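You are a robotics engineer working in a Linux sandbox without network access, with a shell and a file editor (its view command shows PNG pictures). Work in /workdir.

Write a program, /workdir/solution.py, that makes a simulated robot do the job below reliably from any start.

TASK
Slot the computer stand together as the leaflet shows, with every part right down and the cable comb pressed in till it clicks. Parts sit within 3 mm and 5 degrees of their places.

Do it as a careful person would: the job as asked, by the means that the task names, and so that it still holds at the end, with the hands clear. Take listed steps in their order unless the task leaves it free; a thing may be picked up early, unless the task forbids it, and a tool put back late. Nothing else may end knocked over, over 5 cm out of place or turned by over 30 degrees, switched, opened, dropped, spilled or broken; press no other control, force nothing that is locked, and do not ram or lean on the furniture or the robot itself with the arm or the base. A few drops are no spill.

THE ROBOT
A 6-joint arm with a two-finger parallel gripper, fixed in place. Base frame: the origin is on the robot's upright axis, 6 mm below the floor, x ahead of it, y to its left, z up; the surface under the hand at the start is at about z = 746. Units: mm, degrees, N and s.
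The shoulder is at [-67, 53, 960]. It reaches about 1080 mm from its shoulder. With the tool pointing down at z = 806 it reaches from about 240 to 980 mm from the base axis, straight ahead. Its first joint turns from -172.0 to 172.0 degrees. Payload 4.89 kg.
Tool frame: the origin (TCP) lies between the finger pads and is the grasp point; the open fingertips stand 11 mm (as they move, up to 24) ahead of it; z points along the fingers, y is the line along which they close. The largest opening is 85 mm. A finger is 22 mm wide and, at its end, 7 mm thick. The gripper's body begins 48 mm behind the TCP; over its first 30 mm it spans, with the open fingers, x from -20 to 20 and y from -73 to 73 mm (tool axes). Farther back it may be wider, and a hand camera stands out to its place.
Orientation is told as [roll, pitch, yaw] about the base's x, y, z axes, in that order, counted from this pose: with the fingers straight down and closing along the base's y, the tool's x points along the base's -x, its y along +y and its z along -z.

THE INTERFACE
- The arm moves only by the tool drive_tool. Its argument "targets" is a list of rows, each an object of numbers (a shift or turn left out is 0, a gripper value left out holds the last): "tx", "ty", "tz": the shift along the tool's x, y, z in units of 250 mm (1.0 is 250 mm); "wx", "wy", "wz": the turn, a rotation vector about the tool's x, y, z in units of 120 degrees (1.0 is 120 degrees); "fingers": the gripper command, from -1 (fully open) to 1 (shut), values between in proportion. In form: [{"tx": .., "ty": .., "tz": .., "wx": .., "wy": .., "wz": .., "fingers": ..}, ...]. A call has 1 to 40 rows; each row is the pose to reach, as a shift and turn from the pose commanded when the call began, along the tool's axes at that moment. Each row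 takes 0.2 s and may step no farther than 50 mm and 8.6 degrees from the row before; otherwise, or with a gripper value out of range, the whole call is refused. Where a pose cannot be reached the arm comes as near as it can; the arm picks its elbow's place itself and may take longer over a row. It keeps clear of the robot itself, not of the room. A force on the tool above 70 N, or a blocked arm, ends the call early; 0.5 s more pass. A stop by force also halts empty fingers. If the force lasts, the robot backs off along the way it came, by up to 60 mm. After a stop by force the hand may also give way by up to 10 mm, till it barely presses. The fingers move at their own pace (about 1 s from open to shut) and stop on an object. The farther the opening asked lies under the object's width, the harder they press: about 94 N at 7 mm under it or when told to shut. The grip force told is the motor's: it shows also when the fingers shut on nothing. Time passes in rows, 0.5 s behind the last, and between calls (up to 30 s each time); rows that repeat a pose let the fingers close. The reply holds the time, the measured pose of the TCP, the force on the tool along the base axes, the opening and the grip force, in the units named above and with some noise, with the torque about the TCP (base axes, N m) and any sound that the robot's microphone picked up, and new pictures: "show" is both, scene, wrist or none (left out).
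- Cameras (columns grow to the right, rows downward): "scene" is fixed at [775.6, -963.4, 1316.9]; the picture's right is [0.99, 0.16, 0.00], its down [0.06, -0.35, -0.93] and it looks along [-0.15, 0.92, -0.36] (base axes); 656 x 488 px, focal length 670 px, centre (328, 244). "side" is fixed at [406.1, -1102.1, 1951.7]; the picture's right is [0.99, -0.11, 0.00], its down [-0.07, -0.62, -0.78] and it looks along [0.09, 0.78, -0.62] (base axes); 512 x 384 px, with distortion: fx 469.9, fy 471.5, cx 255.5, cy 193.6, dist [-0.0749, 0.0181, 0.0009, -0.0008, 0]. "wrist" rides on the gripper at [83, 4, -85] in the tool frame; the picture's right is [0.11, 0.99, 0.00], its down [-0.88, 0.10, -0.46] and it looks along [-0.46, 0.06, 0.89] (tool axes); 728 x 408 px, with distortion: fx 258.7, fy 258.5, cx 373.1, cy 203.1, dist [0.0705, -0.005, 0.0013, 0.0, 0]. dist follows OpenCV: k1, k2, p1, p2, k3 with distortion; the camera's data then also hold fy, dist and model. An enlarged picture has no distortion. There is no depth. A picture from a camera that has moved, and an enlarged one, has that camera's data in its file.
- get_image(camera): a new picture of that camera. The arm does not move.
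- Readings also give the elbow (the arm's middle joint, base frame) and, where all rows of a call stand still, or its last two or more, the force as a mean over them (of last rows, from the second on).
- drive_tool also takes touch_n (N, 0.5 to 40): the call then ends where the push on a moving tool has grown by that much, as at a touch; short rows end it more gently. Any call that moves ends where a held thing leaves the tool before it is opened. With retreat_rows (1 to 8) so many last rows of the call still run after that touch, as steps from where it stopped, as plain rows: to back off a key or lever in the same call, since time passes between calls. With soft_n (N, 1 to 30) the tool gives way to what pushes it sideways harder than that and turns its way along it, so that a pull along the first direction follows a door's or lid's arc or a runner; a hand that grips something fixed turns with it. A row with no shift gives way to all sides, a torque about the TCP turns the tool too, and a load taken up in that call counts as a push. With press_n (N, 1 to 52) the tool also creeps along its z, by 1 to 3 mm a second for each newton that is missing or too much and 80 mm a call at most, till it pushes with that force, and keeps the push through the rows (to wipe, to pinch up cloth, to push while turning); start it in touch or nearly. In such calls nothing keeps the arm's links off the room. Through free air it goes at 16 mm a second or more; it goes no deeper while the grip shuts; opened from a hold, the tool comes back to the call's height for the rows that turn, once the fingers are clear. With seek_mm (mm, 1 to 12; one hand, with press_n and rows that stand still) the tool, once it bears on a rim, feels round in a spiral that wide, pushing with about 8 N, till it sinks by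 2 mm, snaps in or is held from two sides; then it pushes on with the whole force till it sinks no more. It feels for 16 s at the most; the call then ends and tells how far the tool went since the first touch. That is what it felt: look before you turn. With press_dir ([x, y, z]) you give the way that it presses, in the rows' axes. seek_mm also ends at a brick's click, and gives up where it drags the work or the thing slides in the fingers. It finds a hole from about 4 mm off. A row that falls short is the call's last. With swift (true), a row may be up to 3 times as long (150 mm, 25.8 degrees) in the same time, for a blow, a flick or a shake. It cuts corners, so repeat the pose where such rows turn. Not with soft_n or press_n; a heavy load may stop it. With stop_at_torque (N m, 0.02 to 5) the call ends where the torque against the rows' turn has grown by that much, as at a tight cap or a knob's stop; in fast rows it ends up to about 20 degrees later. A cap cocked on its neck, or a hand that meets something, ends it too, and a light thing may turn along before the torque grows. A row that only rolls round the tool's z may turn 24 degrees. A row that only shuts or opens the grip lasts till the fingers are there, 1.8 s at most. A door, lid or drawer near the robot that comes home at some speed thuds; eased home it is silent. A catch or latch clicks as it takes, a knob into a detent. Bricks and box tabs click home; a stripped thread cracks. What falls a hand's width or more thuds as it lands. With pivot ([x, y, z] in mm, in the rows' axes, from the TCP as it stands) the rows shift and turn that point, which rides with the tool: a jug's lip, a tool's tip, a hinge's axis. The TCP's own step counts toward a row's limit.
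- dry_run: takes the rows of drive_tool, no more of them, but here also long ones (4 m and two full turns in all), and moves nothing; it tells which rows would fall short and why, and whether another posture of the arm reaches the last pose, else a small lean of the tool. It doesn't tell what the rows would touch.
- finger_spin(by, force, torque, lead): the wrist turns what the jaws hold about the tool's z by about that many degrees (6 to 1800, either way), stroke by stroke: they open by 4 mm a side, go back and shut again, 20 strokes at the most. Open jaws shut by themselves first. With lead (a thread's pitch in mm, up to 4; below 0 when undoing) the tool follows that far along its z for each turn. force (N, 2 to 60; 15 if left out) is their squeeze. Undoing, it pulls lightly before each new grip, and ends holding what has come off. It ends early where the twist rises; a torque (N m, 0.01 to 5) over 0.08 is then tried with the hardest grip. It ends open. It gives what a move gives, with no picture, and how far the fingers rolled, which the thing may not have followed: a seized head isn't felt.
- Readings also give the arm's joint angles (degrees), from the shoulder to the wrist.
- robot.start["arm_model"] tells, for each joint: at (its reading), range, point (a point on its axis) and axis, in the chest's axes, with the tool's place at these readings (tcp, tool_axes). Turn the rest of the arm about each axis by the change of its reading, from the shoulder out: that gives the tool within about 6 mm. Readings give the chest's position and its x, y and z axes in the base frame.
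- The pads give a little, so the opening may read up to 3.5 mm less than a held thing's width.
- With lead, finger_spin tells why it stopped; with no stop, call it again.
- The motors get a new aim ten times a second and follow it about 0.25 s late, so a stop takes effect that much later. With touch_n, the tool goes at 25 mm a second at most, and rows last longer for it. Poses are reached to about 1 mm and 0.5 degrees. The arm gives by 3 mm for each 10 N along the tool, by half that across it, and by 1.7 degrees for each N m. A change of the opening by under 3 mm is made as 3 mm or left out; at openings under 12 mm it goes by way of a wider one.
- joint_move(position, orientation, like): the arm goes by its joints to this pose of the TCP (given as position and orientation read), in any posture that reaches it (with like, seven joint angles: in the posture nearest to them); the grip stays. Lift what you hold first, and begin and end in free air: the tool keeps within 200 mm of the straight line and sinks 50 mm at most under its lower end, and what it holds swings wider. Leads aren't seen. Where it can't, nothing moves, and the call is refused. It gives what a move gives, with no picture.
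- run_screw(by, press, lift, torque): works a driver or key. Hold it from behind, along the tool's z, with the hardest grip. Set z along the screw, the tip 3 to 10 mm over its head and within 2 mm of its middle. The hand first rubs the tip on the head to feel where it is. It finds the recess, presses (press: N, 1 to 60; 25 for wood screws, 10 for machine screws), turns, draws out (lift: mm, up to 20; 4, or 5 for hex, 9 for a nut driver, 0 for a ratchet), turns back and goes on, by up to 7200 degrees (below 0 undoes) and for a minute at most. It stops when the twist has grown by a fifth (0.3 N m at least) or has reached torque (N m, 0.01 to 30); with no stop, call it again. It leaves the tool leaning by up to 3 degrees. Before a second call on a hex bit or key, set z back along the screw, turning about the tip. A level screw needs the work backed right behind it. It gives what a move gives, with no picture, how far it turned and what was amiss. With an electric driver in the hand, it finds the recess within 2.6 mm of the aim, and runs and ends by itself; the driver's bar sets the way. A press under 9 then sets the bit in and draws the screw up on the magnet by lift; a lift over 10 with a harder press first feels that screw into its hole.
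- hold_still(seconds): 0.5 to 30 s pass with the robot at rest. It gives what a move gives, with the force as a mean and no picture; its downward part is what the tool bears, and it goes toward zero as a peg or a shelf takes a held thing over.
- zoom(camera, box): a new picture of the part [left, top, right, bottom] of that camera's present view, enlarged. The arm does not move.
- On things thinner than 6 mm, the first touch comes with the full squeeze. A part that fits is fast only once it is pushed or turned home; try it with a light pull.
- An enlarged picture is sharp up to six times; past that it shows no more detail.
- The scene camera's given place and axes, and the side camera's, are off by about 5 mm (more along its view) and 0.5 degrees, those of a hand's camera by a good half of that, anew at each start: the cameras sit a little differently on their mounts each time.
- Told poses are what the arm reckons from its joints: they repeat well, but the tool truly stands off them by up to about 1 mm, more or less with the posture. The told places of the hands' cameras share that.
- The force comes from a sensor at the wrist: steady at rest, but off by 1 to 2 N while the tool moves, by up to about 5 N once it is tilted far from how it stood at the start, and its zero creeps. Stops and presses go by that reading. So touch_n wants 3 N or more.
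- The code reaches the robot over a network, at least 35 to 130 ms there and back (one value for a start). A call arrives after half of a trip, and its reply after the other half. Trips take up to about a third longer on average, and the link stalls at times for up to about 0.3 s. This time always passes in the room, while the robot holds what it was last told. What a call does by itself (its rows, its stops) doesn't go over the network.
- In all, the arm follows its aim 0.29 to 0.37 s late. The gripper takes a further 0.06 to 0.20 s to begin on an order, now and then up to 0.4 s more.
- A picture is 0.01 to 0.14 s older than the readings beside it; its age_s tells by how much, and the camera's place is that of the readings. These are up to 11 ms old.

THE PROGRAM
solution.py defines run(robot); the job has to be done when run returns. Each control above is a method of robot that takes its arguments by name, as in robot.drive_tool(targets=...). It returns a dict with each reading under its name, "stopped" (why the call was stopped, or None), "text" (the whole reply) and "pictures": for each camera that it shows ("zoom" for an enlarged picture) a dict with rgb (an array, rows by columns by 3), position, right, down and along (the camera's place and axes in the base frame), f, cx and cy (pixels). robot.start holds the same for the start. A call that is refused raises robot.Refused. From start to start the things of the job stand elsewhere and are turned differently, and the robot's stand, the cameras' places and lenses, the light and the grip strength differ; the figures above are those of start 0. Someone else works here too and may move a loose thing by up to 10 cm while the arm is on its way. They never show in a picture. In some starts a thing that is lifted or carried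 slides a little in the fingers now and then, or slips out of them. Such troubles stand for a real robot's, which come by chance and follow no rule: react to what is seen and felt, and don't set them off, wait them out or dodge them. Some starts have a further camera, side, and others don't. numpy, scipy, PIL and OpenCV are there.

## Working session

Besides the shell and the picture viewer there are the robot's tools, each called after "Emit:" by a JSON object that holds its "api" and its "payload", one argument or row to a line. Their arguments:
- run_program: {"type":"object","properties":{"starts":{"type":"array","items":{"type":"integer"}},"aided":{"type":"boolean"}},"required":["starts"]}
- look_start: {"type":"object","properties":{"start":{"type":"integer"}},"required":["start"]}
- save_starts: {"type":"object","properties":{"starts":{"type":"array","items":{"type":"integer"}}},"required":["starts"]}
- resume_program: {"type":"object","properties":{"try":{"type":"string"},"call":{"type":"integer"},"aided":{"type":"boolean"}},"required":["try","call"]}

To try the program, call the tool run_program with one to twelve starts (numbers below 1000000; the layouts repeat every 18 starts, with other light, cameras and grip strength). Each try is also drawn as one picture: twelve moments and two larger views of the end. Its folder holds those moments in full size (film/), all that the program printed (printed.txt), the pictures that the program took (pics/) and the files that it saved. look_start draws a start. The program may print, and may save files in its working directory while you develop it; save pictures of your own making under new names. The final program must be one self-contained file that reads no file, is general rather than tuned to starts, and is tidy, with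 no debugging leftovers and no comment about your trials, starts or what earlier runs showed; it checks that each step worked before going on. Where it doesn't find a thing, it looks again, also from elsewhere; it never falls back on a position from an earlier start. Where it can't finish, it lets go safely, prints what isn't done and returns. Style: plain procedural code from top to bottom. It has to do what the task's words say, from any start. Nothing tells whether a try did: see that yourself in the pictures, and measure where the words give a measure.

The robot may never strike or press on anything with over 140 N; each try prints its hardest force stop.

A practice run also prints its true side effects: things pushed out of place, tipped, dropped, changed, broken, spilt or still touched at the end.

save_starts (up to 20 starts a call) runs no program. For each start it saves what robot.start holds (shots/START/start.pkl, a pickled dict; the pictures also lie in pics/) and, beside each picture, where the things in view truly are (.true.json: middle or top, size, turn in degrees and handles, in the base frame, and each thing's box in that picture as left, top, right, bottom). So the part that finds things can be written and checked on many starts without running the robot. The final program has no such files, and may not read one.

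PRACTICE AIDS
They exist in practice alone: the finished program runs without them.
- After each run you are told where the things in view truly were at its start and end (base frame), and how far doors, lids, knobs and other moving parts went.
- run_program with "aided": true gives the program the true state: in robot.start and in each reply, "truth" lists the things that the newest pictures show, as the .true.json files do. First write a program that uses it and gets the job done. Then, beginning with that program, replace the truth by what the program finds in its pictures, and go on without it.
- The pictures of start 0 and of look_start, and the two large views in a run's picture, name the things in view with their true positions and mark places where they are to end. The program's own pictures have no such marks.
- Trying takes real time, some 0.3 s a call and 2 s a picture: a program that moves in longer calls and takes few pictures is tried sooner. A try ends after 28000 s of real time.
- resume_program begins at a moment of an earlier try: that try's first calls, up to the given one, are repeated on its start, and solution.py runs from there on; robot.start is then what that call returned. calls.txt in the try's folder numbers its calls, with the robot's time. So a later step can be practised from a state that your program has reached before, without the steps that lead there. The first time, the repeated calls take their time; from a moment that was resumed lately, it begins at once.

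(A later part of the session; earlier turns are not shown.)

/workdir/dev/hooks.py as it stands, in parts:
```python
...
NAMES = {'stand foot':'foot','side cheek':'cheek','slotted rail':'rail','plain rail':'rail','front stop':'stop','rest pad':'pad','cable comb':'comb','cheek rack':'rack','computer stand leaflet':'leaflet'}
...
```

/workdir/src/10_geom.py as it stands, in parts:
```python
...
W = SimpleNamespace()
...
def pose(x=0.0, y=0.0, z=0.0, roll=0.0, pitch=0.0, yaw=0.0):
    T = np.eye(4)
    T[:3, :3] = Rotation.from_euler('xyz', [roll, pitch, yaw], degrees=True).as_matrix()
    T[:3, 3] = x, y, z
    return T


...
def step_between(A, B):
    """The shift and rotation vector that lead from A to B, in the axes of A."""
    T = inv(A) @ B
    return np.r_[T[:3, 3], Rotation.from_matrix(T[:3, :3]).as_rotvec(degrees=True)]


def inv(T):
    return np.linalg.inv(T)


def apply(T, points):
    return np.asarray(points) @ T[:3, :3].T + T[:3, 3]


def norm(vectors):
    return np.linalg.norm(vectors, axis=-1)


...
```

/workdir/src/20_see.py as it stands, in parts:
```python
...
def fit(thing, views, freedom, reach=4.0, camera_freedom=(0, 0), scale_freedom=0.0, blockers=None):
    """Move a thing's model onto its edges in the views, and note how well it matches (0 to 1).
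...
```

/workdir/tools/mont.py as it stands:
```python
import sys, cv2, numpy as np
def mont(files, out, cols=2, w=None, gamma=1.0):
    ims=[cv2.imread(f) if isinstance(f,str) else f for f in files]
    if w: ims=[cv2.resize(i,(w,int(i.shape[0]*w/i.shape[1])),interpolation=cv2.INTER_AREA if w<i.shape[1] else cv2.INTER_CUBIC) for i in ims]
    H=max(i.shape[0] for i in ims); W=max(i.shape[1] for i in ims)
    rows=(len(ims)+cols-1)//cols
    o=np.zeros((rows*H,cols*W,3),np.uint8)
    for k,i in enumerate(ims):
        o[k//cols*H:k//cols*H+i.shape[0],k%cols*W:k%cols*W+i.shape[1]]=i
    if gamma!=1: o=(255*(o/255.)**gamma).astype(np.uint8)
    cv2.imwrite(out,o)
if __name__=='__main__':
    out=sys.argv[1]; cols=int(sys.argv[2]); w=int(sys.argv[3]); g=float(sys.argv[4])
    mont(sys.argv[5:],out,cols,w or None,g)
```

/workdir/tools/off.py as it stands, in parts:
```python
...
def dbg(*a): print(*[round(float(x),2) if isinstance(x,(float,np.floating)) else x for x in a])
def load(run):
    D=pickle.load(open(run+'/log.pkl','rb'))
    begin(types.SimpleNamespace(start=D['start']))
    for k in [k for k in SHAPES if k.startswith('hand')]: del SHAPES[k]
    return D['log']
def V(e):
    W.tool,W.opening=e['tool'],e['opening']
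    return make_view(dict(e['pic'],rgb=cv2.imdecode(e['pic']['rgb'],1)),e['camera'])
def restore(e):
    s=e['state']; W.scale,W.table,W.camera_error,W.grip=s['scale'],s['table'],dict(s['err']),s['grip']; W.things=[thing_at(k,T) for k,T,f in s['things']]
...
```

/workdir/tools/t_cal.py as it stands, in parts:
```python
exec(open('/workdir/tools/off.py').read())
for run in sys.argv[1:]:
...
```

Emit:
{"api": "run_program", "payload": {
  "starts": [2,4,5,6,7,8,9,10,12,13,15,17],
  "aided": true
}}

```text
start 2: the program ran to its end; ended at 265 s after 221 calls; force stops 0; side effects: none; picture: runs/011_start2/film.png
truly, at the start (base frame, mm): stand foot middle [592.0, 427.0, 753.0], turned 138.0 degrees; side cheek middle [277.0, 668.0, 805.0], turned -43.0 degrees; side cheek middle [311.0, 636.0, 805.0], turned -43.0 degrees; slotted rail middle [790.0, 156.0, 764.0], turned -134.0 degrees; plain rail middle [686.0, 247.0, 764.0], turned 46.0 degrees; slotted rail middle [725.0, 206.0, 764.0], turned -143.0 degrees; front stop middle [418.0, 330.0, 764.0], turned 106.0 degrees; front stop middle [387.0, 566.0, 770.0], turned 137.0 degrees; rest pad middle [141.0, 647.0, 756.0], turned -146.0 degrees; rest pad middle [346.0, 604.0, 761.0], turned 137.0 degrees; cable comb middle [403.0, 419.0, 755.0], turned 98.0 degrees; cheek rack middle [335.0, 613.0, 753.0], turned -43.0 degrees
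truly, at the end (base frame, mm): stand foot middle [591.0, 426.0, 753.0], turned 138.0 degrees; side cheek middle [657.0, 367.0, 806.0], turned 138.0 degrees; side cheek middle [525.0, 486.0, 806.0], turned 138.0 degrees; slotted rail middle [634.0, 474.0, 803.0], turned 138.0 degrees; plain rail middle [591.0, 426.0, 824.0], turned -42.0 degrees; slotted rail middle [707.0, 200.0, 762.0], turned -173.0 degrees; front stop middle [418.0, 330.0, 764.0], turned 106.0 degrees; front stop middle [387.0, 566.0, 770.0], turned 137.0 degrees; rest pad middle [141.0, 647.0, 756.0], turned -146.0 degrees; rest pad middle [346.0, 604.0, 761.0], turned 137.0 degrees; cable comb middle [613.0, 451.0, 764.0], turned -42.0 degrees; rail board middle [732.0, 213.0, 749.0], turned -41.0 degrees
truly, parts that move: door lever turns from 0 (shut) to 40 (open) degrees: -0 at the start, -0 to -0 on the way, -0 at the end

start 4: the program ran to its end; ended at 381 s after 315 calls; force stops 0; side effects: none; picture: runs/011_start4/film.png
truly, at the start (base frame, mm): stand foot middle [638.0, 378.0, 755.0], turned -72.0 degrees; side cheek middle [351.0, 603.0, 807.0], turned -46.0 degrees; side cheek middle [385.0, 569.0, 807.0], turned -46.0 degrees; slotted rail middle [815.0, 136.0, 766.0], turned -120.0 degrees; plain rail middle [777.0, 160.0, 766.0], turned 66.0 degrees; slotted rail middle [854.0, 95.0, 766.0], turned 54.0 degrees; front stop middle [476.0, 313.0, 766.0], turned -17.0 degrees; front stop middle [458.0, 494.0, 771.0], turned 134.0 degrees; rest pad middle [627.0, 658.0, 757.0], turned 123.0 degrees; rest pad middle [418.0, 535.0, 763.0], turned 134.0 degrees; cable comb middle [703.0, 454.0, 772.0], turned 1.0 degrees; cheek rack middle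 [408.0, 545.0, 754.0], turned -46.0 degrees
truly, at the end (base frame, mm): stand foot middle [639.0, 379.0, 755.0], turned -72.0 degrees; side cheek middle [611.0, 464.0, 808.0], turned -71.0 degrees; side cheek middle [668.0, 293.0, 808.0], turned -72.0 degrees; slotted rail middle [578.0, 358.0, 805.0], turned -72.0 degrees; plain rail middle [640.0, 378.0, 827.0], turned 108.0 degrees; slotted rail middle [701.0, 399.0, 849.0], turned 109.0 degrees; front stop middle [595.0, 308.0, 826.0], turned -72.0 degrees; front stop middle [562.0, 408.0, 826.0], turned -72.0 degrees; rest pad middle [685.0, 448.0, 861.0], turned 109.0 degrees; rest pad middle [718.0, 349.0, 861.0], turned -71.0 degrees; cable comb middle [608.0, 368.0, 766.0], turned 108.0 degrees; computer stand leaflet middle [915.0, 528.0, 879.0], turned -55.0 degrees; rail board middle [815.0, 136.0, 750.0], turned -36.0 degrees
truly, parts that move: door lever turns from 0 (shut) to 40 (open) degrees: -0 at the start, -0 to -0 on the way, -0 at the end

start 5: the program ran to its end; ended at 364 s after 316 calls; force stops 0; side effects: none; picture: runs/011_start5/film.png
truly, at the start (base frame, mm): stand foot middle [650.0, 233.0, 751.0], turned -149.0 degrees; side cheek middle [510.0, 591.0, 809.0], turned -75.0 degrees; side cheek middle [523.0, 540.0, 809.0], turned -75.0 degrees; slotted rail middle [781.0, 14.0, 763.0], turned -133.0 degrees; plain rail middle [736.0, 68.0, 763.0], turned 44.0 degrees; slotted rail middle [831.0, -29.0, 763.0], turned 37.0 degrees; front stop middle [552.0, 429.0, 769.0], turned 105.0 degrees; rest pad middle [336.0, 557.0, 754.0], turned 79.0 degrees; rest pad middle [536.0, 489.0, 760.0], turned -79.0 degrees; cable comb middle [795.0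, 346.0, 753.0], turned 83.0 degrees; door lever middle [-78.0, 648.0, 1023.0], turned to -0.0 degrees (shut 0.0, open 40.0); cheek rack middle [532.0, 505.0, 750.0], turned -75.0 degrees
truly, at the end (base frame, mm): stand foot middle [650.0, 233.0, 751.0], turned -149.0 degrees; side cheek middle [735.0, 285.0, 810.0], turned -149.0 degrees; side cheek middle [566.0, 182.0, 810.0], turned -149.0 degrees; slotted rail middle [613.0, 294.0, 806.0], turned -149.0 degrees; plain rail middle [651.0, 234.0, 830.0], turned 31.0 degrees; slotted rail middle [688.0, 173.0, 854.0], turned 31.0 degrees; front stop middle [564.0, 264.0, 829.0], turned -149.0 degrees; front stop middle [662.0, 324.0, 829.0], turned 31.0 degrees; rest pad middle [737.0, 203.0, 868.0], turned 31.0 degrees; rest pad middle [639.0, 143.0, 868.0], turned -149.0 degrees; cable comb middle [631.0, 264.0, 763.0], turned 31.0 degrees; rail board middle [798.0, 0.0, 746.0], turned -45.0 degrees
truly, parts that move: door lever turns from 0 (shut) to 40 (open) degrees: -0 at the start, -0 to -0 on the way, -0 at the end

start 6: the program ran to its end; ended at 246 s after 216 calls; force stops 0; side effects: none; picture: runs/011_start6/film.png
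truly, at the start (base frame, mm): stand foot middle [460.0, 680.0, 757.0], turned 66.0 degrees; side cheek middle [150.0, 891.0, 813.0], turned -45.0 degrees; side cheek middle [185.0, 855.0, 813.0], turned -45.0 degrees; slotted rail middle [676.0, 535.0, 769.0], turned -110.0 degrees; plain rail middle [730.0, 506.0, 769.0], turned -109.0 degrees; slotted rail middle [596.0, 543.0, 769.0], turned 86.0 degrees; front stop middle [81.0, 699.0, 769.0], turned -87.0 degrees; front stop middle [263.0, 776.0, 775.0], turned 135.0 degrees; rest pad middle [164.0, 654.0, 760.0], turned -16.0 degrees; rest pad middle [220.0, 819.0, 766.0], turned 135.0 degrees; cable comb middle [279.0, 612.0, 759.0], turned 44.0 degrees
truly, at the end (base frame, mm): stand foot middle [460.0, 681.0, 757.0], turned 66.0 degrees; side cheek middle [421.0, 593.0, 814.0], turned 66.0 degrees; side cheek middle [499.0, 768.0, 814.0], turned 66.0 degrees; slotted rail middle [522.0, 653.0, 810.0], turned -114.0 degrees; plain rail middle [460.0, 681.0, 833.0], turned -114.0 degrees; slotted rail middle [593.0, 543.0, 769.0], turned 86.0 degrees; front stop middle [81.0, 699.0, 769.0], turned -87.0 degrees; front stop middle [263.0, 776.0, 775.0], turned 135.0 degrees; rest pad middle [164.0, 654.0, 760.0], turned -16.0 degrees; rest pad middle [220.0, 819.0, 766.0], turned 135.0 degrees; cable comb middle [491.0, 666.0, 769.0], turned 66.0 degrees; computer stand leaflet middle [538.0, 942.0, 882.0], turned -26.0 degrees
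truly, parts that move: door lever turns from 0 (shut) to 40 (open) degrees: -0 at the start, -0 to -0 on the way, -0 at the end

start 7: the program ran to its end; ended at 417 s after 321 calls; force stops 0; side effects: none; picture: runs/011_start7/film.png
truly, at the start (base frame, mm): stand foot middle [642.0, 401.0, 751.0], turned -61.0 degrees; side cheek middle [443.0, 722.0, 810.0], turned -64.0 degrees; side cheek middle [466.0, 674.0, 810.0], turned -64.0 degrees; slotted rail middle [824.0, 163.0, 763.0], turned 31.0 degrees; plain rail middle [835.0, 123.0, 763.0], turned -152.0 degrees; slotted rail middle [789.0, 202.0, 763.0], turned -147.0 degrees; front stop middle [368.0, 782.0, 763.0], turned 36.0 degrees; front stop middle [518.0, 568.0, 770.0], turned 116.0 degrees; rest pad middle [282.0, 726.0, 754.0], turned -79.0 degrees; rest pad middle [490.0, 626.0, 760.0], turned 116.0 degrees; cable comb middle [606.0, 603.0, 770.0], turned -152.0 degrees
truly, at the end (base frame, mm): stand foot middle [642.0, 401.0, 751.0], turned -61.0 degrees; side cheek middle [593.0, 490.0, 811.0], turned -61.0 degrees; side cheek middle [693.0, 313.0, 811.0], turned -61.0 degrees; slotted rail middle [579.0, 366.0, 807.0], turned -61.0 degrees; plain rail middle [641.0, 404.0, 841.0], turned 119.0 degrees; slotted rail middle [706.0, 438.0, 857.0], turned 119.0 degrees; front stop middle [608.0, 315.0, 831.0], turned -61.0 degrees; front stop middle [550.0, 418.0, 831.0], turned -61.0 degrees; rest pad middle [676.0, 489.0, 871.0], turned 119.0 degrees; rest pad middle [735.0, 386.0, 871.0], turned -61.0 degrees; cable comb middle [610.0, 383.0, 764.0], turned 119.0 degrees; computer stand leaflet middle [842.0, 613.0, 875.0], turned -64.0 degrees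; rail board middle [812.0, 165.0, 746.0], turned -59.0 degrees
truly, parts that move: door lever turns from 0 (shut) to 40 (open) degrees: -0 at the start, -0 to -0 on the way, -0 at the end

start 8: the program ran to its end; ended at 411 s after 313 calls; force stops 0; side effects: none; picture: runs/011_start8/film.png
truly, at the start (base frame, mm): stand foot middle [598.0, 347.0, 757.0], turned -58.0 degrees; side cheek middle [398.0, 628.0, 809.0], turned -63.0 degrees; side cheek middle [420.0, 586.0, 809.0], turned -63.0 degrees; slotted rail middle [779.0, 73.0, 769.0], turned -142.0 degrees; plain rail middle [726.0, 145.0, 769.0], turned 33.0 degrees; slotted rail middle [811.0, 40.0, 769.0], turned -148.0 degrees; front stop middle [353.0, 373.0, 768.0], turned 133.0 degrees; front stop middle [466.0, 493.0, 773.0], turned 117.0 degrees; rest pad middle [452.0, 223.0, 759.0], turned -98.0 degrees; rest pad middle [441.0, 544.0, 765.0], turned 117.0 degrees; cable comb middle [509.0, 387.0, 774.0], turned -76.0 degrees; cheek rack middle [434.0, 556.0, 756.0], turned -63.0 degrees
truly, at the end (base frame, mm): stand foot middle [598.0, 349.0, 757.0], turned -58.0 degrees; side cheek middle [551.0, 423.0, 810.0], turned -58.0 degrees; side cheek middle [646.0, 272.0, 810.0], turned -58.0 degrees; slotted rail middle [544.0, 314.0, 807.0], turned 122.0 degrees; plain rail middle [599.0, 347.0, 830.0], turned -58.0 degrees; slotted rail middle [652.0, 384.0, 858.0], turned 122.0 degrees; front stop middle [516.0, 358.0, 827.0], turned 123.0 degrees; front stop middle [572.0, 270.0, 827.0], turned -57.0 degrees; rest pad middle [624.0, 428.0, 870.0], turned 123.0 degrees; rest pad middle [680.0, 340.0, 870.0], turned -57.0 degrees; cable comb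 middle [570.0, 331.0, 768.0], turned 123.0 degrees; computer stand leaflet middle [824.0, 527.0, 881.0], turned -54.0 degrees; rail board middle [786.0, 90.0, 753.0], turned -55.0 degrees; cheek rack middle [434.0, 556.0, 756.0], turned -63.0 degrees
truly, parts that move: door lever turns from 0 (shut) to 40 (open) degrees: -0 at the start, -0 to -0 on the way, -0 at the end

start 9: the program ran to its end; ended at 334 s after 290 calls; force stops 0; side effects: none; picture: runs/011_start9/film.png
truly, at the start (base frame, mm): stand foot middle [643.0, 499.0, 753.0], turned -19.0 degrees; side cheek middle [334.0, 714.0, 809.0], turned -25.0 degrees; side cheek middle [380.0, 693.0, 809.0], turned -25.0 degrees; slotted rail middle [875.0, 342.0, 764.0], turned 60.0 degrees; plain rail middle [933.0, 309.0, 764.0], turned -116.0 degrees; slotted rail middle [817.0, 381.0, 764.0], turned -115.0 degrees; front stop middle [215.0, 750.0, 764.0], turned 110.0 degrees; front stop middle [481.0, 646.0, 770.0], turned 157.0 degrees; rest pad middle [604.0, 336.0, 755.0], turned -30.0 degrees; rest pad middle [426.0, 672.0, 761.0], turned 155.0 degrees; cable comb middle [527.0, 470.0, 771.0], turned -7.0 degrees; cheek rack middle [412.0, 678.0, 752.0], turned -25.0 degrees; door lever middle [-202.0, 700.0, 1025.0], turned to -0.0 degrees (shut 0.0, open 40.0)
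truly, at the end (base frame, mm): stand foot middle [643.0, 500.0, 753.0], turned -19.0 degrees; side cheek middle [556.0, 530.0, 810.0], turned -19.0 degrees; side cheek middle [737.0, 467.0, 810.0], turned -19.0 degrees; slotted rail middle [623.0, 434.0, 806.0], turned -19.0 degrees; plain rail middle [933.0, 309.0, 764.0], turned -116.0 degrees; slotted rail middle [668.0, 564.0, 861.0], turned 161.0 degrees; front stop middle [676.0, 416.0, 829.0], turned -20.0 degrees; front stop middle [571.0, 453.0, 829.0], turned 160.0 degrees; rest pad middle [616.0, 582.0, 874.0], turned -19.0 degrees; rest pad middle [721.0, 545.0, 874.0], turned 160.0 degrees; cable comb middle [631.0, 466.0, 764.0], turned -19.0 degrees; computer stand leaflet middle [817.0, 781.0, 877.0], turned -38.0 degrees; rail board middle [881.0, 351.0, 748.0], turned -30.0 degrees; cheek rack middle [412.0, 678.0, 752.0], turned -25.0 degrees
truly, parts that move: door lever turns from 0 (shut) to 40 (open) degrees: -0 at the start, -0 to -0 on the way, -0 at the end

start 10: the program ran to its end; ended at 395 s after 320 calls; force stops 0; side effects: none; picture: runs/011_start10/film.png
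truly, at the start (base frame, mm): stand foot middle [435.0, 515.0, 751.0], turned -49.0 degrees; side cheek middle [174.0, 786.0, 809.0], turned -47.0 degrees; side cheek middle [210.0, 747.0, 809.0], turned -47.0 degrees; slotted rail middle [694.0, 289.0, 763.0], turned 30.0 degrees; plain rail middle [658.0, 316.0, 763.0], turned 27.0 degrees; slotted rail middle [591.0, 376.0, 763.0], turned -144.0 degrees; front stop middle [131.0, 573.0, 763.0], turned -136.0 degrees; front stop middle [289.0, 661.0, 769.0], turned 133.0 degrees; rest pad middle [87.0, 617.0, 753.0], turned 96.0 degrees; rest pad middle [246.0, 708.0, 760.0], turned 133.0 degrees; cable comb middle [327.0, 561.0, 770.0], turned -52.0 degrees; rail board middle [648.0, 318.0, 746.0], turned -57.0 degrees; computer stand leaflet middle [582.0, 745.0, 874.0], turned -43.0 degrees
truly, at the end (base frame, mm): stand foot middle [435.0, 515.0, 751.0], turned -48.0 degrees; side cheek middle [368.0, 591.0, 810.0], turned -48.0 degrees; side cheek middle [502.0, 439.0, 810.0], turned -48.0 degrees; slotted rail middle [381.0, 467.0, 806.0], turned 132.0 degrees; plain rail middle [432.0, 513.0, 835.0], turned 132.0 degrees; slotted rail middle [489.0, 563.0, 855.0], turned -48.0 degrees; front stop middle [342.0, 510.0, 830.0], turned -48.0 degrees; front stop middle [419.0, 423.0, 830.0], turned -48.0 degrees; rest pad middle [527.0, 519.0, 869.0], turned -48.0 degrees; rest pad middle [450.0, 606.0, 869.0], turned 132.0 degrees; cable comb middle [407.0, 490.0, 763.0], turned -48.0 degrees; computer stand leaflet middle [582.0, 745.0, 874.0], turned -43.0 degrees; cheek rack middle [235.0, 720.0, 750.0], turned -47.0 degrees

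start 12: the program ran to its end; ended at 381 s after 316 calls; force stops 0; side effects: none; picture: runs/011_start12/film.png
truly, at the start (base frame, mm): stand foot middle [579.0, 300.0, 754.0], turned 35.0 degrees; side cheek middle [333.0, 598.0, 808.0], turned -23.0 degrees; side cheek middle [378.0, 578.0, 808.0], turned -23.0 degrees; slotted rail middle [821.0, 62.0, 765.0], turned -151.0 degrees; plain rail middle [790.0, 100.0, 765.0], turned 26.0 degrees; slotted rail middle [741.0, 174.0, 765.0], turned 24.0 degrees; front stop middle [264.0, 413.0, 765.0], turned -115.0 degrees; front stop middle [479.0, 536.0, 771.0], turned 157.0 degrees; rest pad middle [373.0, 311.0, 756.0], turned 85.0 degrees; rest pad middle [424.0, 559.0, 762.0], turned 157.0 degrees; cable comb middle [513.0, 645.0, 771.0], turned 85.0 degrees; cheek rack middle [410.0, 565.0, 753.0], turned -23.0 degrees
truly, at the end (base frame, mm): stand foot middle [581.0, 302.0, 754.0], turned 35.0 degrees; side cheek middle [502.0, 245.0, 809.0], turned 35.0 degrees; side cheek middle [655.0, 354.0, 809.0], turned 35.0 degrees; slotted rail middle [622.0, 248.0, 814.0], turned -145.0 degrees; plain rail middle [577.0, 299.0, 839.0], turned 36.0 degrees; slotted rail middle [542.0, 357.0, 859.0], turned 36.0 degrees; front stop middle [577.0, 217.0, 836.0], turned -145.0 degrees; front stop middle [666.0, 280.0, 835.0], turned -145.0 degrees; rest pad middle [587.0, 389.0, 872.0], turned 35.0 degrees; rest pad middle [498.0, 325.0, 872.0], turned -145.0 degrees; cable comb middle [602.0, 274.0, 765.0], turned 36.0 degrees; cheek rack middle [410.0, 565.0, 753.0], turned -23.0 degrees; computer stand leaflet middle [812.0, 552.0, 878.0], turned -38.0 degrees
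truly, parts that move: door lever turns from 0 (shut) to 40 (open) degrees: -0 at the start, -0 to -0 on the way, -0 at the end

start 13: the program ran to its end; ended at 374 s after 316 calls; force stops 0; side effects: none; picture: runs/011_start13/film.png
truly, at the start (base frame, mm): stand foot middle [613.0, 393.0, 746.0], turned -32.0 degrees; side cheek middle [341.0, 666.0, 804.0], turned -40.0 degrees; side cheek middle [382.0, 632.0, 804.0], turned -40.0 degrees; slotted rail middle [730.0, 75.0, 757.0], turned 35.0 degrees; plain rail middle [693.0, 160.0, 757.0], turned -137.0 degrees; slotted rail middle [766.0, 41.0, 757.0], turned -148.0 degrees; front stop middle [343.0, 782.0, 758.0], turned 106.0 degrees; front stop middle [473.0, 558.0, 764.0], turned 140.0 degrees; rest pad middle [464.0, 293.0, 748.0], turned -86.0 degrees; rest pad middle [423.0, 598.0, 755.0], turned 138.0 degrees; cable comb middle [446.0, 417.0, 747.0], turned 149.0 degrees; cheek rack middle [411.0, 609.0, 745.0], turned -40.0 degrees
truly, at the end (base frame, mm): stand foot middle [613.0, 393.0, 746.0], turned -32.0 degrees; side cheek middle [527.0, 446.0, 805.0], turned -32.0 degrees; side cheek middle [699.0, 340.0, 805.0], turned -32.0 degrees; slotted rail middle [575.0, 332.0, 801.0], turned -32.0 degrees; plain rail middle [613.0, 393.0, 826.0], turned 148.0 degrees; slotted rail middle [651.0, 455.0, 851.0], turned 148.0 degrees; front stop middle [625.0, 301.0, 825.0], turned -32.0 degrees; front stop middle [525.0, 363.0, 825.0], turned 148.0 degrees; rest pad middle [601.0, 486.0, 865.0], turned 148.0 degrees; rest pad middle [701.0, 424.0, 865.0], turned 148.0 degrees; cable comb middle [593.0, 361.0, 758.0], turned 148.0 degrees; computer stand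 leaflet middle [822.0, 568.0, 869.0], turned -56.0 degrees
truly, parts that move: door lever turns from 0 (shut) to 40 (open) degrees: -0 at the start, -0 to -0 on the way, -0 at the end

start 15: the program ran to its end; ended at 371 s after 316 calls; force stops 0; side effects: none; picture: runs/011_start15/film.png
truly, at the start (base frame, mm): stand foot middle [688.0, 379.0, 749.0], turned -43.0 degrees; side cheek middle [392.0, 641.0, 808.0], turned -44.0 degrees; side cheek middle [431.0, 603.0, 808.0], turned -44.0 degrees; slotted rail middle [816.0, 120.0, 761.0], turned 44.0 degrees; plain rail middle [786.0, 165.0, 761.0], turned -140.0 degrees; slotted rail middle [871.0, 113.0, 761.0], turned -137.0 degrees; front stop middle [494.0, 337.0, 761.0], turned 109.0 degrees; front stop middle [517.0, 521.0, 768.0], turned 136.0 degrees; rest pad middle [517.0, 274.0, 752.0], turned 153.0 degrees; rest pad middle [470.0, 566.0, 758.0], turned -45.0 degrees; cable comb middle [591.0, 372.0, 769.0], turned -119.0 degrees; cheek rack middle [458.0, 577.0, 748.0], turned -44.0 degrees
truly, at the end (base frame, mm): stand foot middle [688.0, 379.0, 749.0], turned -43.0 degrees; side cheek middle [613.0, 449.0, 809.0], turned -43.0 degrees; side cheek middle [763.0, 309.0, 809.0], turned -43.0 degrees; slotted rail middle [638.0, 325.0, 805.0], turned -43.0 degrees; plain rail middle [688.0, 379.0, 830.0], turned 137.0 degrees; slotted rail middle [738.0, 432.0, 855.0], turned 137.0 degrees; front stop middle [682.0, 285.0, 829.0], turned -43.0 degrees; front stop middle [595.0, 366.0, 829.0], turned 137.0 degrees; rest pad middle [695.0, 473.0, 869.0], turned 137.0 degrees; rest pad middle [782.0, 391.0, 869.0], turned -43.0 degrees; cable comb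 middle [662.0, 351.0, 761.0], turned 137.0 degrees; computer stand leaflet middle [879.0, 563.0, 872.0], turned -57.0 degrees; rail board middle [832.0, 126.0, 744.0], turned -51.0 degrees
truly, parts that move: door lever turns from 0 (shut) to 40 (open) degrees: -0 at the start, -0 to -0 on the way, -0 at the end

start 17: the program ran to its end; ended at 297 s after 239 calls; force stops 0; side effects: none; picture: runs/011_start17/film.png
truly, at the start (base frame, mm): stand foot middle [572.0, 509.0, 756.0], turned 73.0 degrees; side cheek middle [338.0, 805.0, 808.0], turned -39.0 degrees; side cheek middle [375.0, 776.0, 808.0], turned -39.0 degrees; slotted rail middle [741.0, 249.0, 767.0], turned 37.0 degrees; plain rail middle [687.0, 326.0, 767.0], turned -149.0 degrees; slotted rail middle [777.0, 212.0, 767.0], turned -146.0 degrees; front stop middle [538.0, 684.0, 766.0], turned -149.0 degrees; front stop middle [455.0, 710.0, 772.0], turned 141.0 degrees; rest pad middle [316.0, 562.0, 758.0], turned 166.0 degrees; rest pad middle [411.0, 746.0, 764.0], turned 141.0 degrees; cable comb middle [517.0, 575.0, 773.0], turned 38.0 degrees; door lever middle [-245.0, 797.0, 1028.0], turned to -0.0 degrees (shut 0.0, open 40.0)
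truly, at the end (base frame, mm): stand foot middle [573.0, 510.0, 756.0], turned 73.0 degrees; side cheek middle [546.0, 425.0, 808.0], turned 73.0 degrees; side cheek middle [599.0, 595.0, 808.0], turned 73.0 degrees; slotted rail middle [633.0, 491.0, 805.0], turned 73.0 degrees; plain rail middle [572.0, 510.0, 827.0], turned -107.0 degrees; slotted rail middle [512.0, 530.0, 853.0], turned -107.0 degrees; front stop middle [538.0, 684.0, 766.0], turned -149.0 degrees; front stop middle [455.0, 710.0, 772.0], turned 141.0 degrees; rest pad middle [316.0, 562.0, 758.0], turned 166.0 degrees; rest pad middle [411.0, 746.0, 764.0], turned 141.0 degrees; cable comb middle [604.0, 500.0, 767.0], turned 72.0 degrees; computer stand leaflet middle [805.0, 666.0, 880.0], turned -52.0 degrees
truly, parts that move: door lever turns from 0 (shut) to 40 (open) degrees: -0 at the start, -0 to -0 on the way, -0 at the end
```

```bash
cd /workdir; cat > tools/t_trouble.py <<'E'
exec(open('/workdir/tools/off.py').read())
import re
for run in sys.argv[1:]:
    L=load(run); out=[]
    for a,b in zip(L,L[1:]):
        for t in a['truth']:
            if t['name'] not in NAMES or NAMES[t['name']] not in b['tag']: continue
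            if b['tag'].split()[0] in('hover','check','scene'): continue
            c=[u for u in b['truth'] if u['name']==t['name']]
            if len(c)!=len([u for u in a['truth'] if u['name']==t['name']]): continue
            u=min(c,key=lambda u:norm(np.subtract(u['centre'],t['centre'])))
            if norm(np.subtract(u['centre'],t['centre']))>4: out.append(f"NUDGE {a['tag']}->{b['tag']} {np.subtract(u['centre'],t['centre'])} {u['yaw']-t['yaw']}")
    txt=open(run+'/dbg.txt').read()
    for blk in txt.split('look ')[1:]:
        tr=[np.array(x.split(','),float) for x in re.findall(r'true \(array\(\[(.*?)\]',blk)]; tl=re.findall(r'\]\), (\d+)\)',blk)
        pr=re.findall(r'press \[(.*?)\]',blk); z=float(pr[0].split()[2]) if pr else -99
        if len(tr)==2 and (norm(tr[1]-tr[0])>1.8 or int(tl[1])>1 or abs(z)>1.5): out.append(f"{blk.split()[0]} {(tr[1]-tr[0]).round(0)} tilt{tl[1]} z{z}")
    heard=[(l.split()[0],re.findall(r"heard: (.*?)'",l)[0]) for l in open(run+'/moves.txt') if 'heard' in l]
    print(run[9:],re.findall(r'w 1[6-9]\.\d (\d+)',open(run+'/moves.txt').read())[0],'; '.join(out),heard)
E
python3 tools/t_trouble.py runs/011* | tr -s ' '; for i in 2 6 17; do grep -B1 -A1 -e 'left' -e thud runs/011_start$i/moves.txt | cut -c1-300; done
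```

```text
start10 51 cheek [ 1. -0. 0.] tilt0 z4.69; cheek [0. 0. 0.] tilt0 z2.44; rail [ 1. -1. -1.] tilt0 z12.32 [('68', 'snap'), ('71', 'pop'), ('72', 'snap')]
start12 50 rail [-0. -1. 0.] tilt0 z14.18; rail [-0. -1. -0.] tilt0 z7.0; rail [-1. -1. -0.] tilt1 z7.34; stop [-0. 1. -0.] tilt2 z0.75; stop [-1. -0. 0.] tilt2 z4.65; pad [-0. -0. -0.] tilt2 z4.39; pad [-0. 0. -0.] tilt2 z0.65 [('71', 'snap')]
start13 79 rail [-0. -2. -0.] tilt0 z1.14 [('67', 'snap')]
start15 53 cheek [ 0. 0. -6.] tilt1 z7.84; rail [ 0. 1. -2.] tilt0 z2.27 [('69', 'snap')]
start17 49 comb [-0. 0. 0.] tilt0 z-1.67; rail [ 0. -0. -1.] tilt0 z-2.43; stop [-104. -149. -95.] tilt0 z-99 [('68', 'snap')]
start2 76 cheek [-1. -0. -3.] tilt1 z1.94; rail [ -36. 74. -151.] tilt90 z-99 [('71', 'snap'), ('212', 'thud')]
start4 27 [('68', 'snap')]
start5 63 comb [-1. -0. -0.] tilt0 z-2.74; cheek [ 0. -1. -1.] tilt0 z1.66; cheek [-0. 0. -0.] tilt0 z1.53 [('73', 'snap')]
start6 59 cheek [-1. 2. -7.] tilt1 z7.38; cheek [-1. 2. 0.] tilt0 z-1.18; rail [ 2. -69. -73.] tilt0 z-99 [('68', 'snap'), ('71', 'pop'), ('72', 'snap')]
start7 46 rail [-2. -1. -0.] tilt0 z7.2; rail [-2. -1. -0.] tilt0 z-0.57; stop [ 2. -0. 0.] tilt0 z-0.54; pad [-2. -0. -1.] tilt0 z0.11; pad [2. 1. 0.] tilt0 z0.97 [('70', 'snap')]
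start8 86 rail [-1. 0. -1.] tilt0 z1.74; rail [ 0. -0. -0.] tilt0 z1.93; rail [ 0. 1. -1.] tilt0 z8.41 [('66', 'snap')]
start9 40 rail [-0. 1. -0.] tilt0 z7.57; pad [ 0. 0. -0.] tilt1 z2.61 [('69', 'snap'), ('72', 'pop'), ('73', 'snap')]
211 256.4 drive_tool 3 {} [724.2, 205.1, 799.6] [-0.1, -0.1, 36.5] F [0.2, -0.1, -0.5] [0.04, 0.03, 0.0] w 18.8 76.9 j7 -30.4 []
212 258.6 drive_tool 18 {} [660.0, 268.5, 933.2] [0.1, -0.3, 7.8] F [0.7, 0.0, 0.1] [0.02, 0.1, 0.0] w 0.0 52.1 j7 4.5 ['heard: thud', 'stopped in row 8: the held thing left the tool; the commanded pose is now the measured one']
218 261.1 drive_tool 1 {} [660.0, 268.5, 933.4] [0.2, -0.2, 7.9] F [1.0, 0.0, 0.5] [0.01, 0.14, 0.0] w 84.8 0.1 j7 4.4 []
204 235.2 drive_tool 1 {} [595.9, 543.6, 789.3] [0.2, -0.1, 86.3] F [-0.5, 0.1, 1.7] [-0.25, 0.0, -0.07] w 20.0 59.6 j7 -51.1 []
207 236.8 drive_tool 3 {} [595.9, 543.6, 805.7] [0.2, -0.1, 86.3] F [0.2, -0.9, 1.0] [0.1, 0.01, 0.01] w 0.0 28.7 j7 -51.1 ['stopped in row 3: the held thing left the tool; the commanded pose is now the measured one']
208 240.1 drive_tool 13 {} [395.9, 707.1, 927.1] [0.3, -0.3, 66.1] F [0.4, -0.4, -0.1] [0.07, 0.07, -0.01] w 0.0 43.5 j7 -11.4 []
```

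```bash
cd /workdir
for i in 12 8; do grep -A8 'look rail' runs/011_start$i/dbg.txt | grep -v -e '^--' -e clear | tr -s ' ' | tail -8; done;  grep -B1 -A1 "touch_n': 10" runs/011_start12/moves.txt | sed -n '13,23p' | cut -c1-150; grep -A4 'look stop' runs/011_start17/dbg.txt | cut -c1-200
```

```text
look rail 0.97 0.93 [ 0.2 0.21 -1. 0. 0. 0.16]
 grip [ 0.19 -0.04 -0.4 -0.2 0.1 0.26] 19.6 None [0.24 0.23 0.01]
 grip 0.92 [-0.15 0.42 0.38 0.03 -0.44 0.16] true (array([0.21, 0.62, 1. ]), 0)
 base 0.9 0.45 [-0.35 0.16 0. 0. 0. -0.05]
 hover 0.91 [ 0.14 0.6 0.08 0.03 -0.38 0.1 ] true (array([-0.52, 0. , 0.7 ]), 1)
 touch [ 0.77 -0.55 7.44 0.2 -0.2 -0.04] [ 0.6 -0.1 0.7] True
 press [ 0.69 -0.5 7.34 0.2 -0.2 -0.04] [-0.3 -1.08 16.11] []
 check 0.74 [ 0.46 0.19 5.14 -0.15 1.98 0.03]
look rail 0.92 0.87 [ 0.22 0.71 0.03 0. -0. 0.66]
 grip [ 0.3 0.1 -0.3 0.2 -0. 0.26] 18.6 None [ 0.61 -0.11 1.06]
 grip 0.94 [-0.06 -0.43 -1.33 0. 0.2 0.25] true (array([-0.23, -0.56, -0.04]), 0)
 base 0.85 0.68 [-0.04 -0.24 0.32 -0. -0. 0.19]
 hover 0.86 [-0.08 0.03 -1.7 0.01 0.31 0.25] true (array([ 0.12, 0.09, -0.93]), 0)
 touch [-0.08 -0.47 8.51 -0. -0. -0.24] [ 0.3 -0.1 2.2] True
 press [-0.08 -0.48 8.41 -0.1 -0. -0.24] [ 0.07 -1.12 16.38] []
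 check 0.95 [ 0.35 -0.1 7.79 0.15 0.12 -0.07]
157 193.8 drive_tool 3 {} [579.1, 301.1, 875.9] [0.0, -0.2, 35.3] F [0.2, -0.3, 0.0] [0.03, 0.03, 0.04] w 19.6 50.4 j7 -18.1 []
158 195.7 drive_tool 11 {'touch_n': 10} [577.7, 300.6, 866.5] [0.0, 0.0, 35.3] F [0.0, -1.7, 0.4] [-0.05, 0.18, 0.03] w 19.6 51.0 j7 -18.1 ["stopped i
159 197.6 drive_tool 6 {'press_n': 20} [577.2, 299.9, 862.5] [0.2, -0.3, 35.3] F [-8.8, -7.7, 18.9] [0.17, 0.14, 0.06] w 19.6 51.1 j7 -18.3 []
--
187 224.5 drive_tool 3 {} [621.3, 248.0, 852.5] [0.0, 0.0, 35.2] F [-0.3, -0.1, -0.9] [0.0, -0.02, 0.04] w 19.6 50.7 j7 -24.0 []
188 227.0 drive_tool 11 {'touch_n': 10} [620.9, 247.6, 833.1] [-0.1, 0.1, 35.2] F [0.8, -1.1, 0.3] [-0.17, 0.0, 0.02] w 19.6 50.5 j7 -23.9 ["stopped i
189 228.9 drive_tool 6 {'press_n': 20} [621.4, 247.6, 832.4] [-0.1, -0.5, 35.2] F [-8.1, -5.5, 20.9] [0.16, -0.27, 0.12] w 19.6 50.7 j7 -24.1 []
--
216 254.6 drive_tool 3 {} [542.2, 357.3, 899.4] [-0.2, 0.2, 35.4] F [0.5, 0.0, -0.6] [0.01, 0.06, 0.01] w 19.6 50.7 j7 -11.7 []
217 257.2 drive_tool 11 {'touch_n': 10} [542.9, 356.9, 879.7] [0.2, -0.3, 35.2] F [0.6, -0.1, 0.7] [0.03, -0.09, 0.0] w 19.6 50.8 j7 -11.7 ["stopped i
218 259.1 drive_tool 6 {'press_n': 20} [542.8, 356.9, 879.6] [0.2, -0.3, 35.2] F [-0.3, -1.0, 18.6] [-0.17, 0.27, -0.05] w 19.6 51.0 j7 -11.7 []
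look stop 0.87 0.0 [-0.1  -0.32 -0.72 -0.   -0.    0.82]
  clear -5.25
  grip [  0.71  -0.22 -45.35  -0.3   -0.1   -0.08] 0.0 stopped in row 3: the force on the tool changed by as much as was asked; the commanded pose now lies on the row's line, as far along as the tool 
   grip 0.91 [-0.19 -0.25 -0.09 -0.12 -1.44 -0.38] true (array([0.11, 0.15, 0.72]), 0)
  base 0.93 0.9 [-0.05  0.37  0.23 -0.   -0.   -0.1 ]
```

```bash
cd /workdir; python3 - <<'E'
exec(open('/workdir/tools/off.py').read())
for st in (12,8,10,7):
    L=load(f'runs/011_start{st}'); print(st); last=None
    for e in L:
        if e['tag'] in('hover rail','check','hover cheek') and e['n']<225:
            T={}
            f=[t for t in e['truth'] if t['name']=='stand foot']
            if not f: continue
            f=f[0]; F=pose(*f['centre'],yaw=f['yaw']); s=f['size'][0]/250
            if last==e['tag']: continue
            last=e['tag']
            restore(e); vs=[V(x) for x in L if abs(x['n']-e['n'])<=3 and x['camera']=='wrist' and x['tag'] in('base',e['tag'])]
            foot=W.things[0]; o=[]
            for c in W.things:
                if c.kind=='cheek' and norm(c.T[:3,3]-foot.T[:3,3])<105*s and e['tag']=='hover rail':
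                    m=fit(c,vs,[2,2,1,5,1,2],5); o.append((round(float(m),2),step_between(foot.T@pose(yaw=90),c.T)[[0,1,2,3,5]].round(1)))
            print(' ',e['n'],e['tag'],f['centre'][:2],[(t['name'][:3],(apply(inv(F),t['centre'])/s).round().astype(int).tolist(),t['tilt']) for t in e['truth'] if t['name'] in('side cheek','plain rail') and norm(np.subtract(t['centre'],f['centre'])[:2])<110],*o)
E
```

```text
12
  75 check [579.0, 300.0] []
  94 hover cheek [579.0, 300.0] [('sid', [95, 1, 92], 0)]
  103 check [579.0, 300.0] [('sid', [95, 1, 55], 0)]
  123 hover cheek [579.0, 300.0] [('sid', [-95, 0, 90], 0), ('sid', [95, 1, 55], 0)]
  133 check [579.0, 300.0] [('sid', [-95, 0, 55], 0), ('sid', [95, 1, 55], 0)]
  153 hover rail [579.0, 300.0] [('sid', [-95, 0, 55], 0), ('sid', [95, 1, 55], 0), ('pla', [0, 0, 124], 0)] (0.87, array([-0.3, 93.9, -0.3, -0.2, -0. ])) (0.95, array([ -0. , -94.1,   0.2,  -0.1,   0. ]))
  163 check [581.0, 302.0] [('sid', [-98, -1, 55], 3), ('sid', [93, 0, 55], 3), ('pla', [-4, 1, 90], 0)]
  183 hover rail [581.0, 302.0] [('sid', [-98, -1, 55], 3), ('sid', [93, 0, 55], 3), ('pla', [-4, 1, 90], 0)] (0.94, array([ 0. , 94.3,  0.7, -3.1,  0. ])) (0.9, array([  0.2, -93.6,   0.5,  -2.9,  -0.3]))
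  193 check [581.0, 302.0] [('sid', [-98, -1, 55], 4), ('sid', [91, 0, 55], 4), ('pla', [-4, 1, 88], 1)]
  212 hover rail [581.0, 302.0] [('sid', [-98, -1, 55], 4), ('sid', [91, 0, 55], 4), ('pla', [-4, 1, 88], 1)] (0.95, array([-0.1, 94. ,  0.9, -3.7, -0. ])) (0.7, array([ -0.5, -94.3,   0. ,  -3. ,   0. ]))
  222 check [581.0, 302.0] [('sid', [-98, -1, 55], 4), ('sid', [92, 1, 55], 4), ('pla', [-4, 1, 88], 1)]
8
  72 check [598.0, 348.0] []
  91 hover cheek [598.0, 348.0] [('sid', [95, 0, 93], 0)]
  100 check [598.0, 348.0] [('sid', [95, 0, 56], 0)]
  120 hover cheek [598.0, 348.0] [('sid', [-94, -2, 93], 0), ('sid', [95, 0, 56], 0)]
  129 check [598.0, 348.0] [('sid', [-95, 0, 56], 0), ('sid', [95, 0, 56], 0)]
  148 hover rail [598.0, 348.0] [('sid', [-95, 0, 56], 0), ('sid', [95, 0, 56], 0), ('pla', [0, 0, 123], 0)] (0.91, array([-0.2, 89.6,  0.4,  0.1,  0. ])) (0.83, array([  0.7, -90.1,  -0.3,   0.6,  -0.5]))
  157 check [598.0, 348.0] [('sid', [-95, 0, 56], 0), ('sid', [95, 0, 56], 0), ('pla', [0, 0, 75], 0)]
  177 hover rail [598.0, 348.0] [('sid', [-95, 0, 56], 0), ('sid', [95, 0, 56], 0), ('pla', [0, 0, 75], 0)] (0.9, array([-0.2, 89.7,  0.5,  0.4,  0.1])) (0.81, array([  0. , -90.4,   0.8,  -0.2,   0.2]))
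  186 check [598.0, 349.0] [('sid', [-92, -1, 56], 2), ('sid', [97, -1, 56], 1), ('pla', [2, 0, 77], 1)]
  205 hover rail [598.0, 349.0] [('sid', [-92, -1, 56], 2), ('sid', [97, -1, 56], 1), ('pla', [2, 0, 77], 1)] (0.95, array([ 0.4, 87.5,  0.9,  0.2, -0.8])) (0.92, array([ -0.4, -90.6,   0.1,   0.9,   0.3]))
  214 check [598.0, 349.0] [('sid', [-92, -1, 56], 2), ('sid', [97, -1, 56], 2), ('pla', [2, 0, 77], 1)]
10
  74 check [435.0, 515.0] []
  93 hover cheek [435.0, 515.0] [('sid', [95, 0, 89], 0)]
  103 check [435.0, 515.0] [('sid', [95, 0, 60], 1)]
  123 hover cheek [435.0, 515.0] [('sid', [-95, 0, 89], 0), ('sid', [95, 0, 60], 1)]
  132 check [435.0, 515.0] [('sid', [-95, 2, 58], 2), ('sid', [95, 0, 60], 1)]
  153 hover rail [435.0, 515.0] [('sid', [-95, 2, 58], 2), ('sid', [95, 0, 60], 1), ('pla', [-1, 0, 121], 0)] (0.86, array([ -0. , 102.9,   1.2,   2.9,  -0.9])) (0.9, array([   0.1, -100.6,    4.1,    0.1,    0.2]))
  162 check [435.0, 515.0] [('sid', [-95, 2, 58], 2), ('sid', [95, 0, 59], 1), ('pla', [-1, -2, 83], 27)]
  183 hover rail [435.0, 515.0] [('sid', [-95, 2, 58], 2), ('sid', [95, 0, 59], 1), ('pla', [-1, -2, 83], 27)] (0.86, array([  0.8, 102.8,   0.9,   0.4,  -0.8])) (0.9, array([  -0.2, -101. ,    2.3,   -0.2,    0.2]))
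  192 check [435.0, 515.0] [('sid', [-96, 0, 56], 0), ('sid', [94, -1, 57], 0), ('pla', [0, -3, 80], 27)]
  213 hover rail [435.0, 515.0] [('sid', [-96, 0, 56], 0), ('sid', [94, -1, 57], 0), ('pla', [0, -3, 80], 27)] (0.9, array([ -1. , 101.7,   0.1,   0.1,   0. ])) (0.97, array([  -0. , -100.7,    2.3,   -0.4,    0.2]))
  222 check [435.0, 515.0] [('sid', [-95, 1, 56], 0), ('sid', [95, 0, 57], 0), ('pla', [0, -3, 80], 27)]
7
  75 check [642.0, 401.0] []
  94 hover cheek [642.0, 401.0] [('sid', [94, 1, 91], 0)]
  104 check [642.0, 401.0] [('sid', [94, 1, 56], 0)]
  124 hover cheek [642.0, 401.0] [('sid', [-96, 1, 90], 0), ('sid', [94, 1, 56], 0)]
  133 check [642.0, 401.0] [('sid', [-95, 0, 56], 0), ('sid', [94, 1, 56], 0)]
  153 hover rail [642.0, 401.0] [('sid', [-95, 0, 56], 0), ('sid', [94, 1, 56], 0), ('pla', [-3, 1, 124], 0)] (0.88, array([ -0. , 101.5,   0.8,   0.6,  -0.1])) (0.83, array([   0.6, -102.3,   -0.4,   -0.1,    0.4]))
  162 check [642.0, 401.0] [('sid', [-95, 0, 56], 0), ('sid', [95, 2, 56], 0), ('pla', [-3, 1, 84], 0)]
  182 hover rail [642.0, 401.0] [('sid', [-95, 0, 56], 0), ('sid', [95, 2, 56], 0), ('pla', [-3, 1, 84], 0)] (0.89, array([ -0.4, 101.8,   2. ,   0.4,  -0.1])) (0.89, array([   0.1, -101.2,    0.9,   -0.2,    0.1]))
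  191 check [642.0, 401.0] [('sid', [-95, 0, 56], 0), ('sid', [95, 2, 56], 0), ('pla', [-3, 1, 84], 0)]
  211 hover rail [642.0, 401.0] [('sid', [-95, 0, 56], 0), ('sid', [95, 2, 56], 0), ('pla', [-3, 1, 84], 0)] (0.88, array([  0.1, 101.2,   2.5,   0.4,  -0.2])) (0.73, array([  -0.3, -102.3,    1.3,   -0.4,    0.2]))
  221 check [642.0, 401.0] [('sid', [-95, -1, 56], 0), ('sid', [95, 2, 56], 0), ('pla', [-3, 1, 84], 0)]
```

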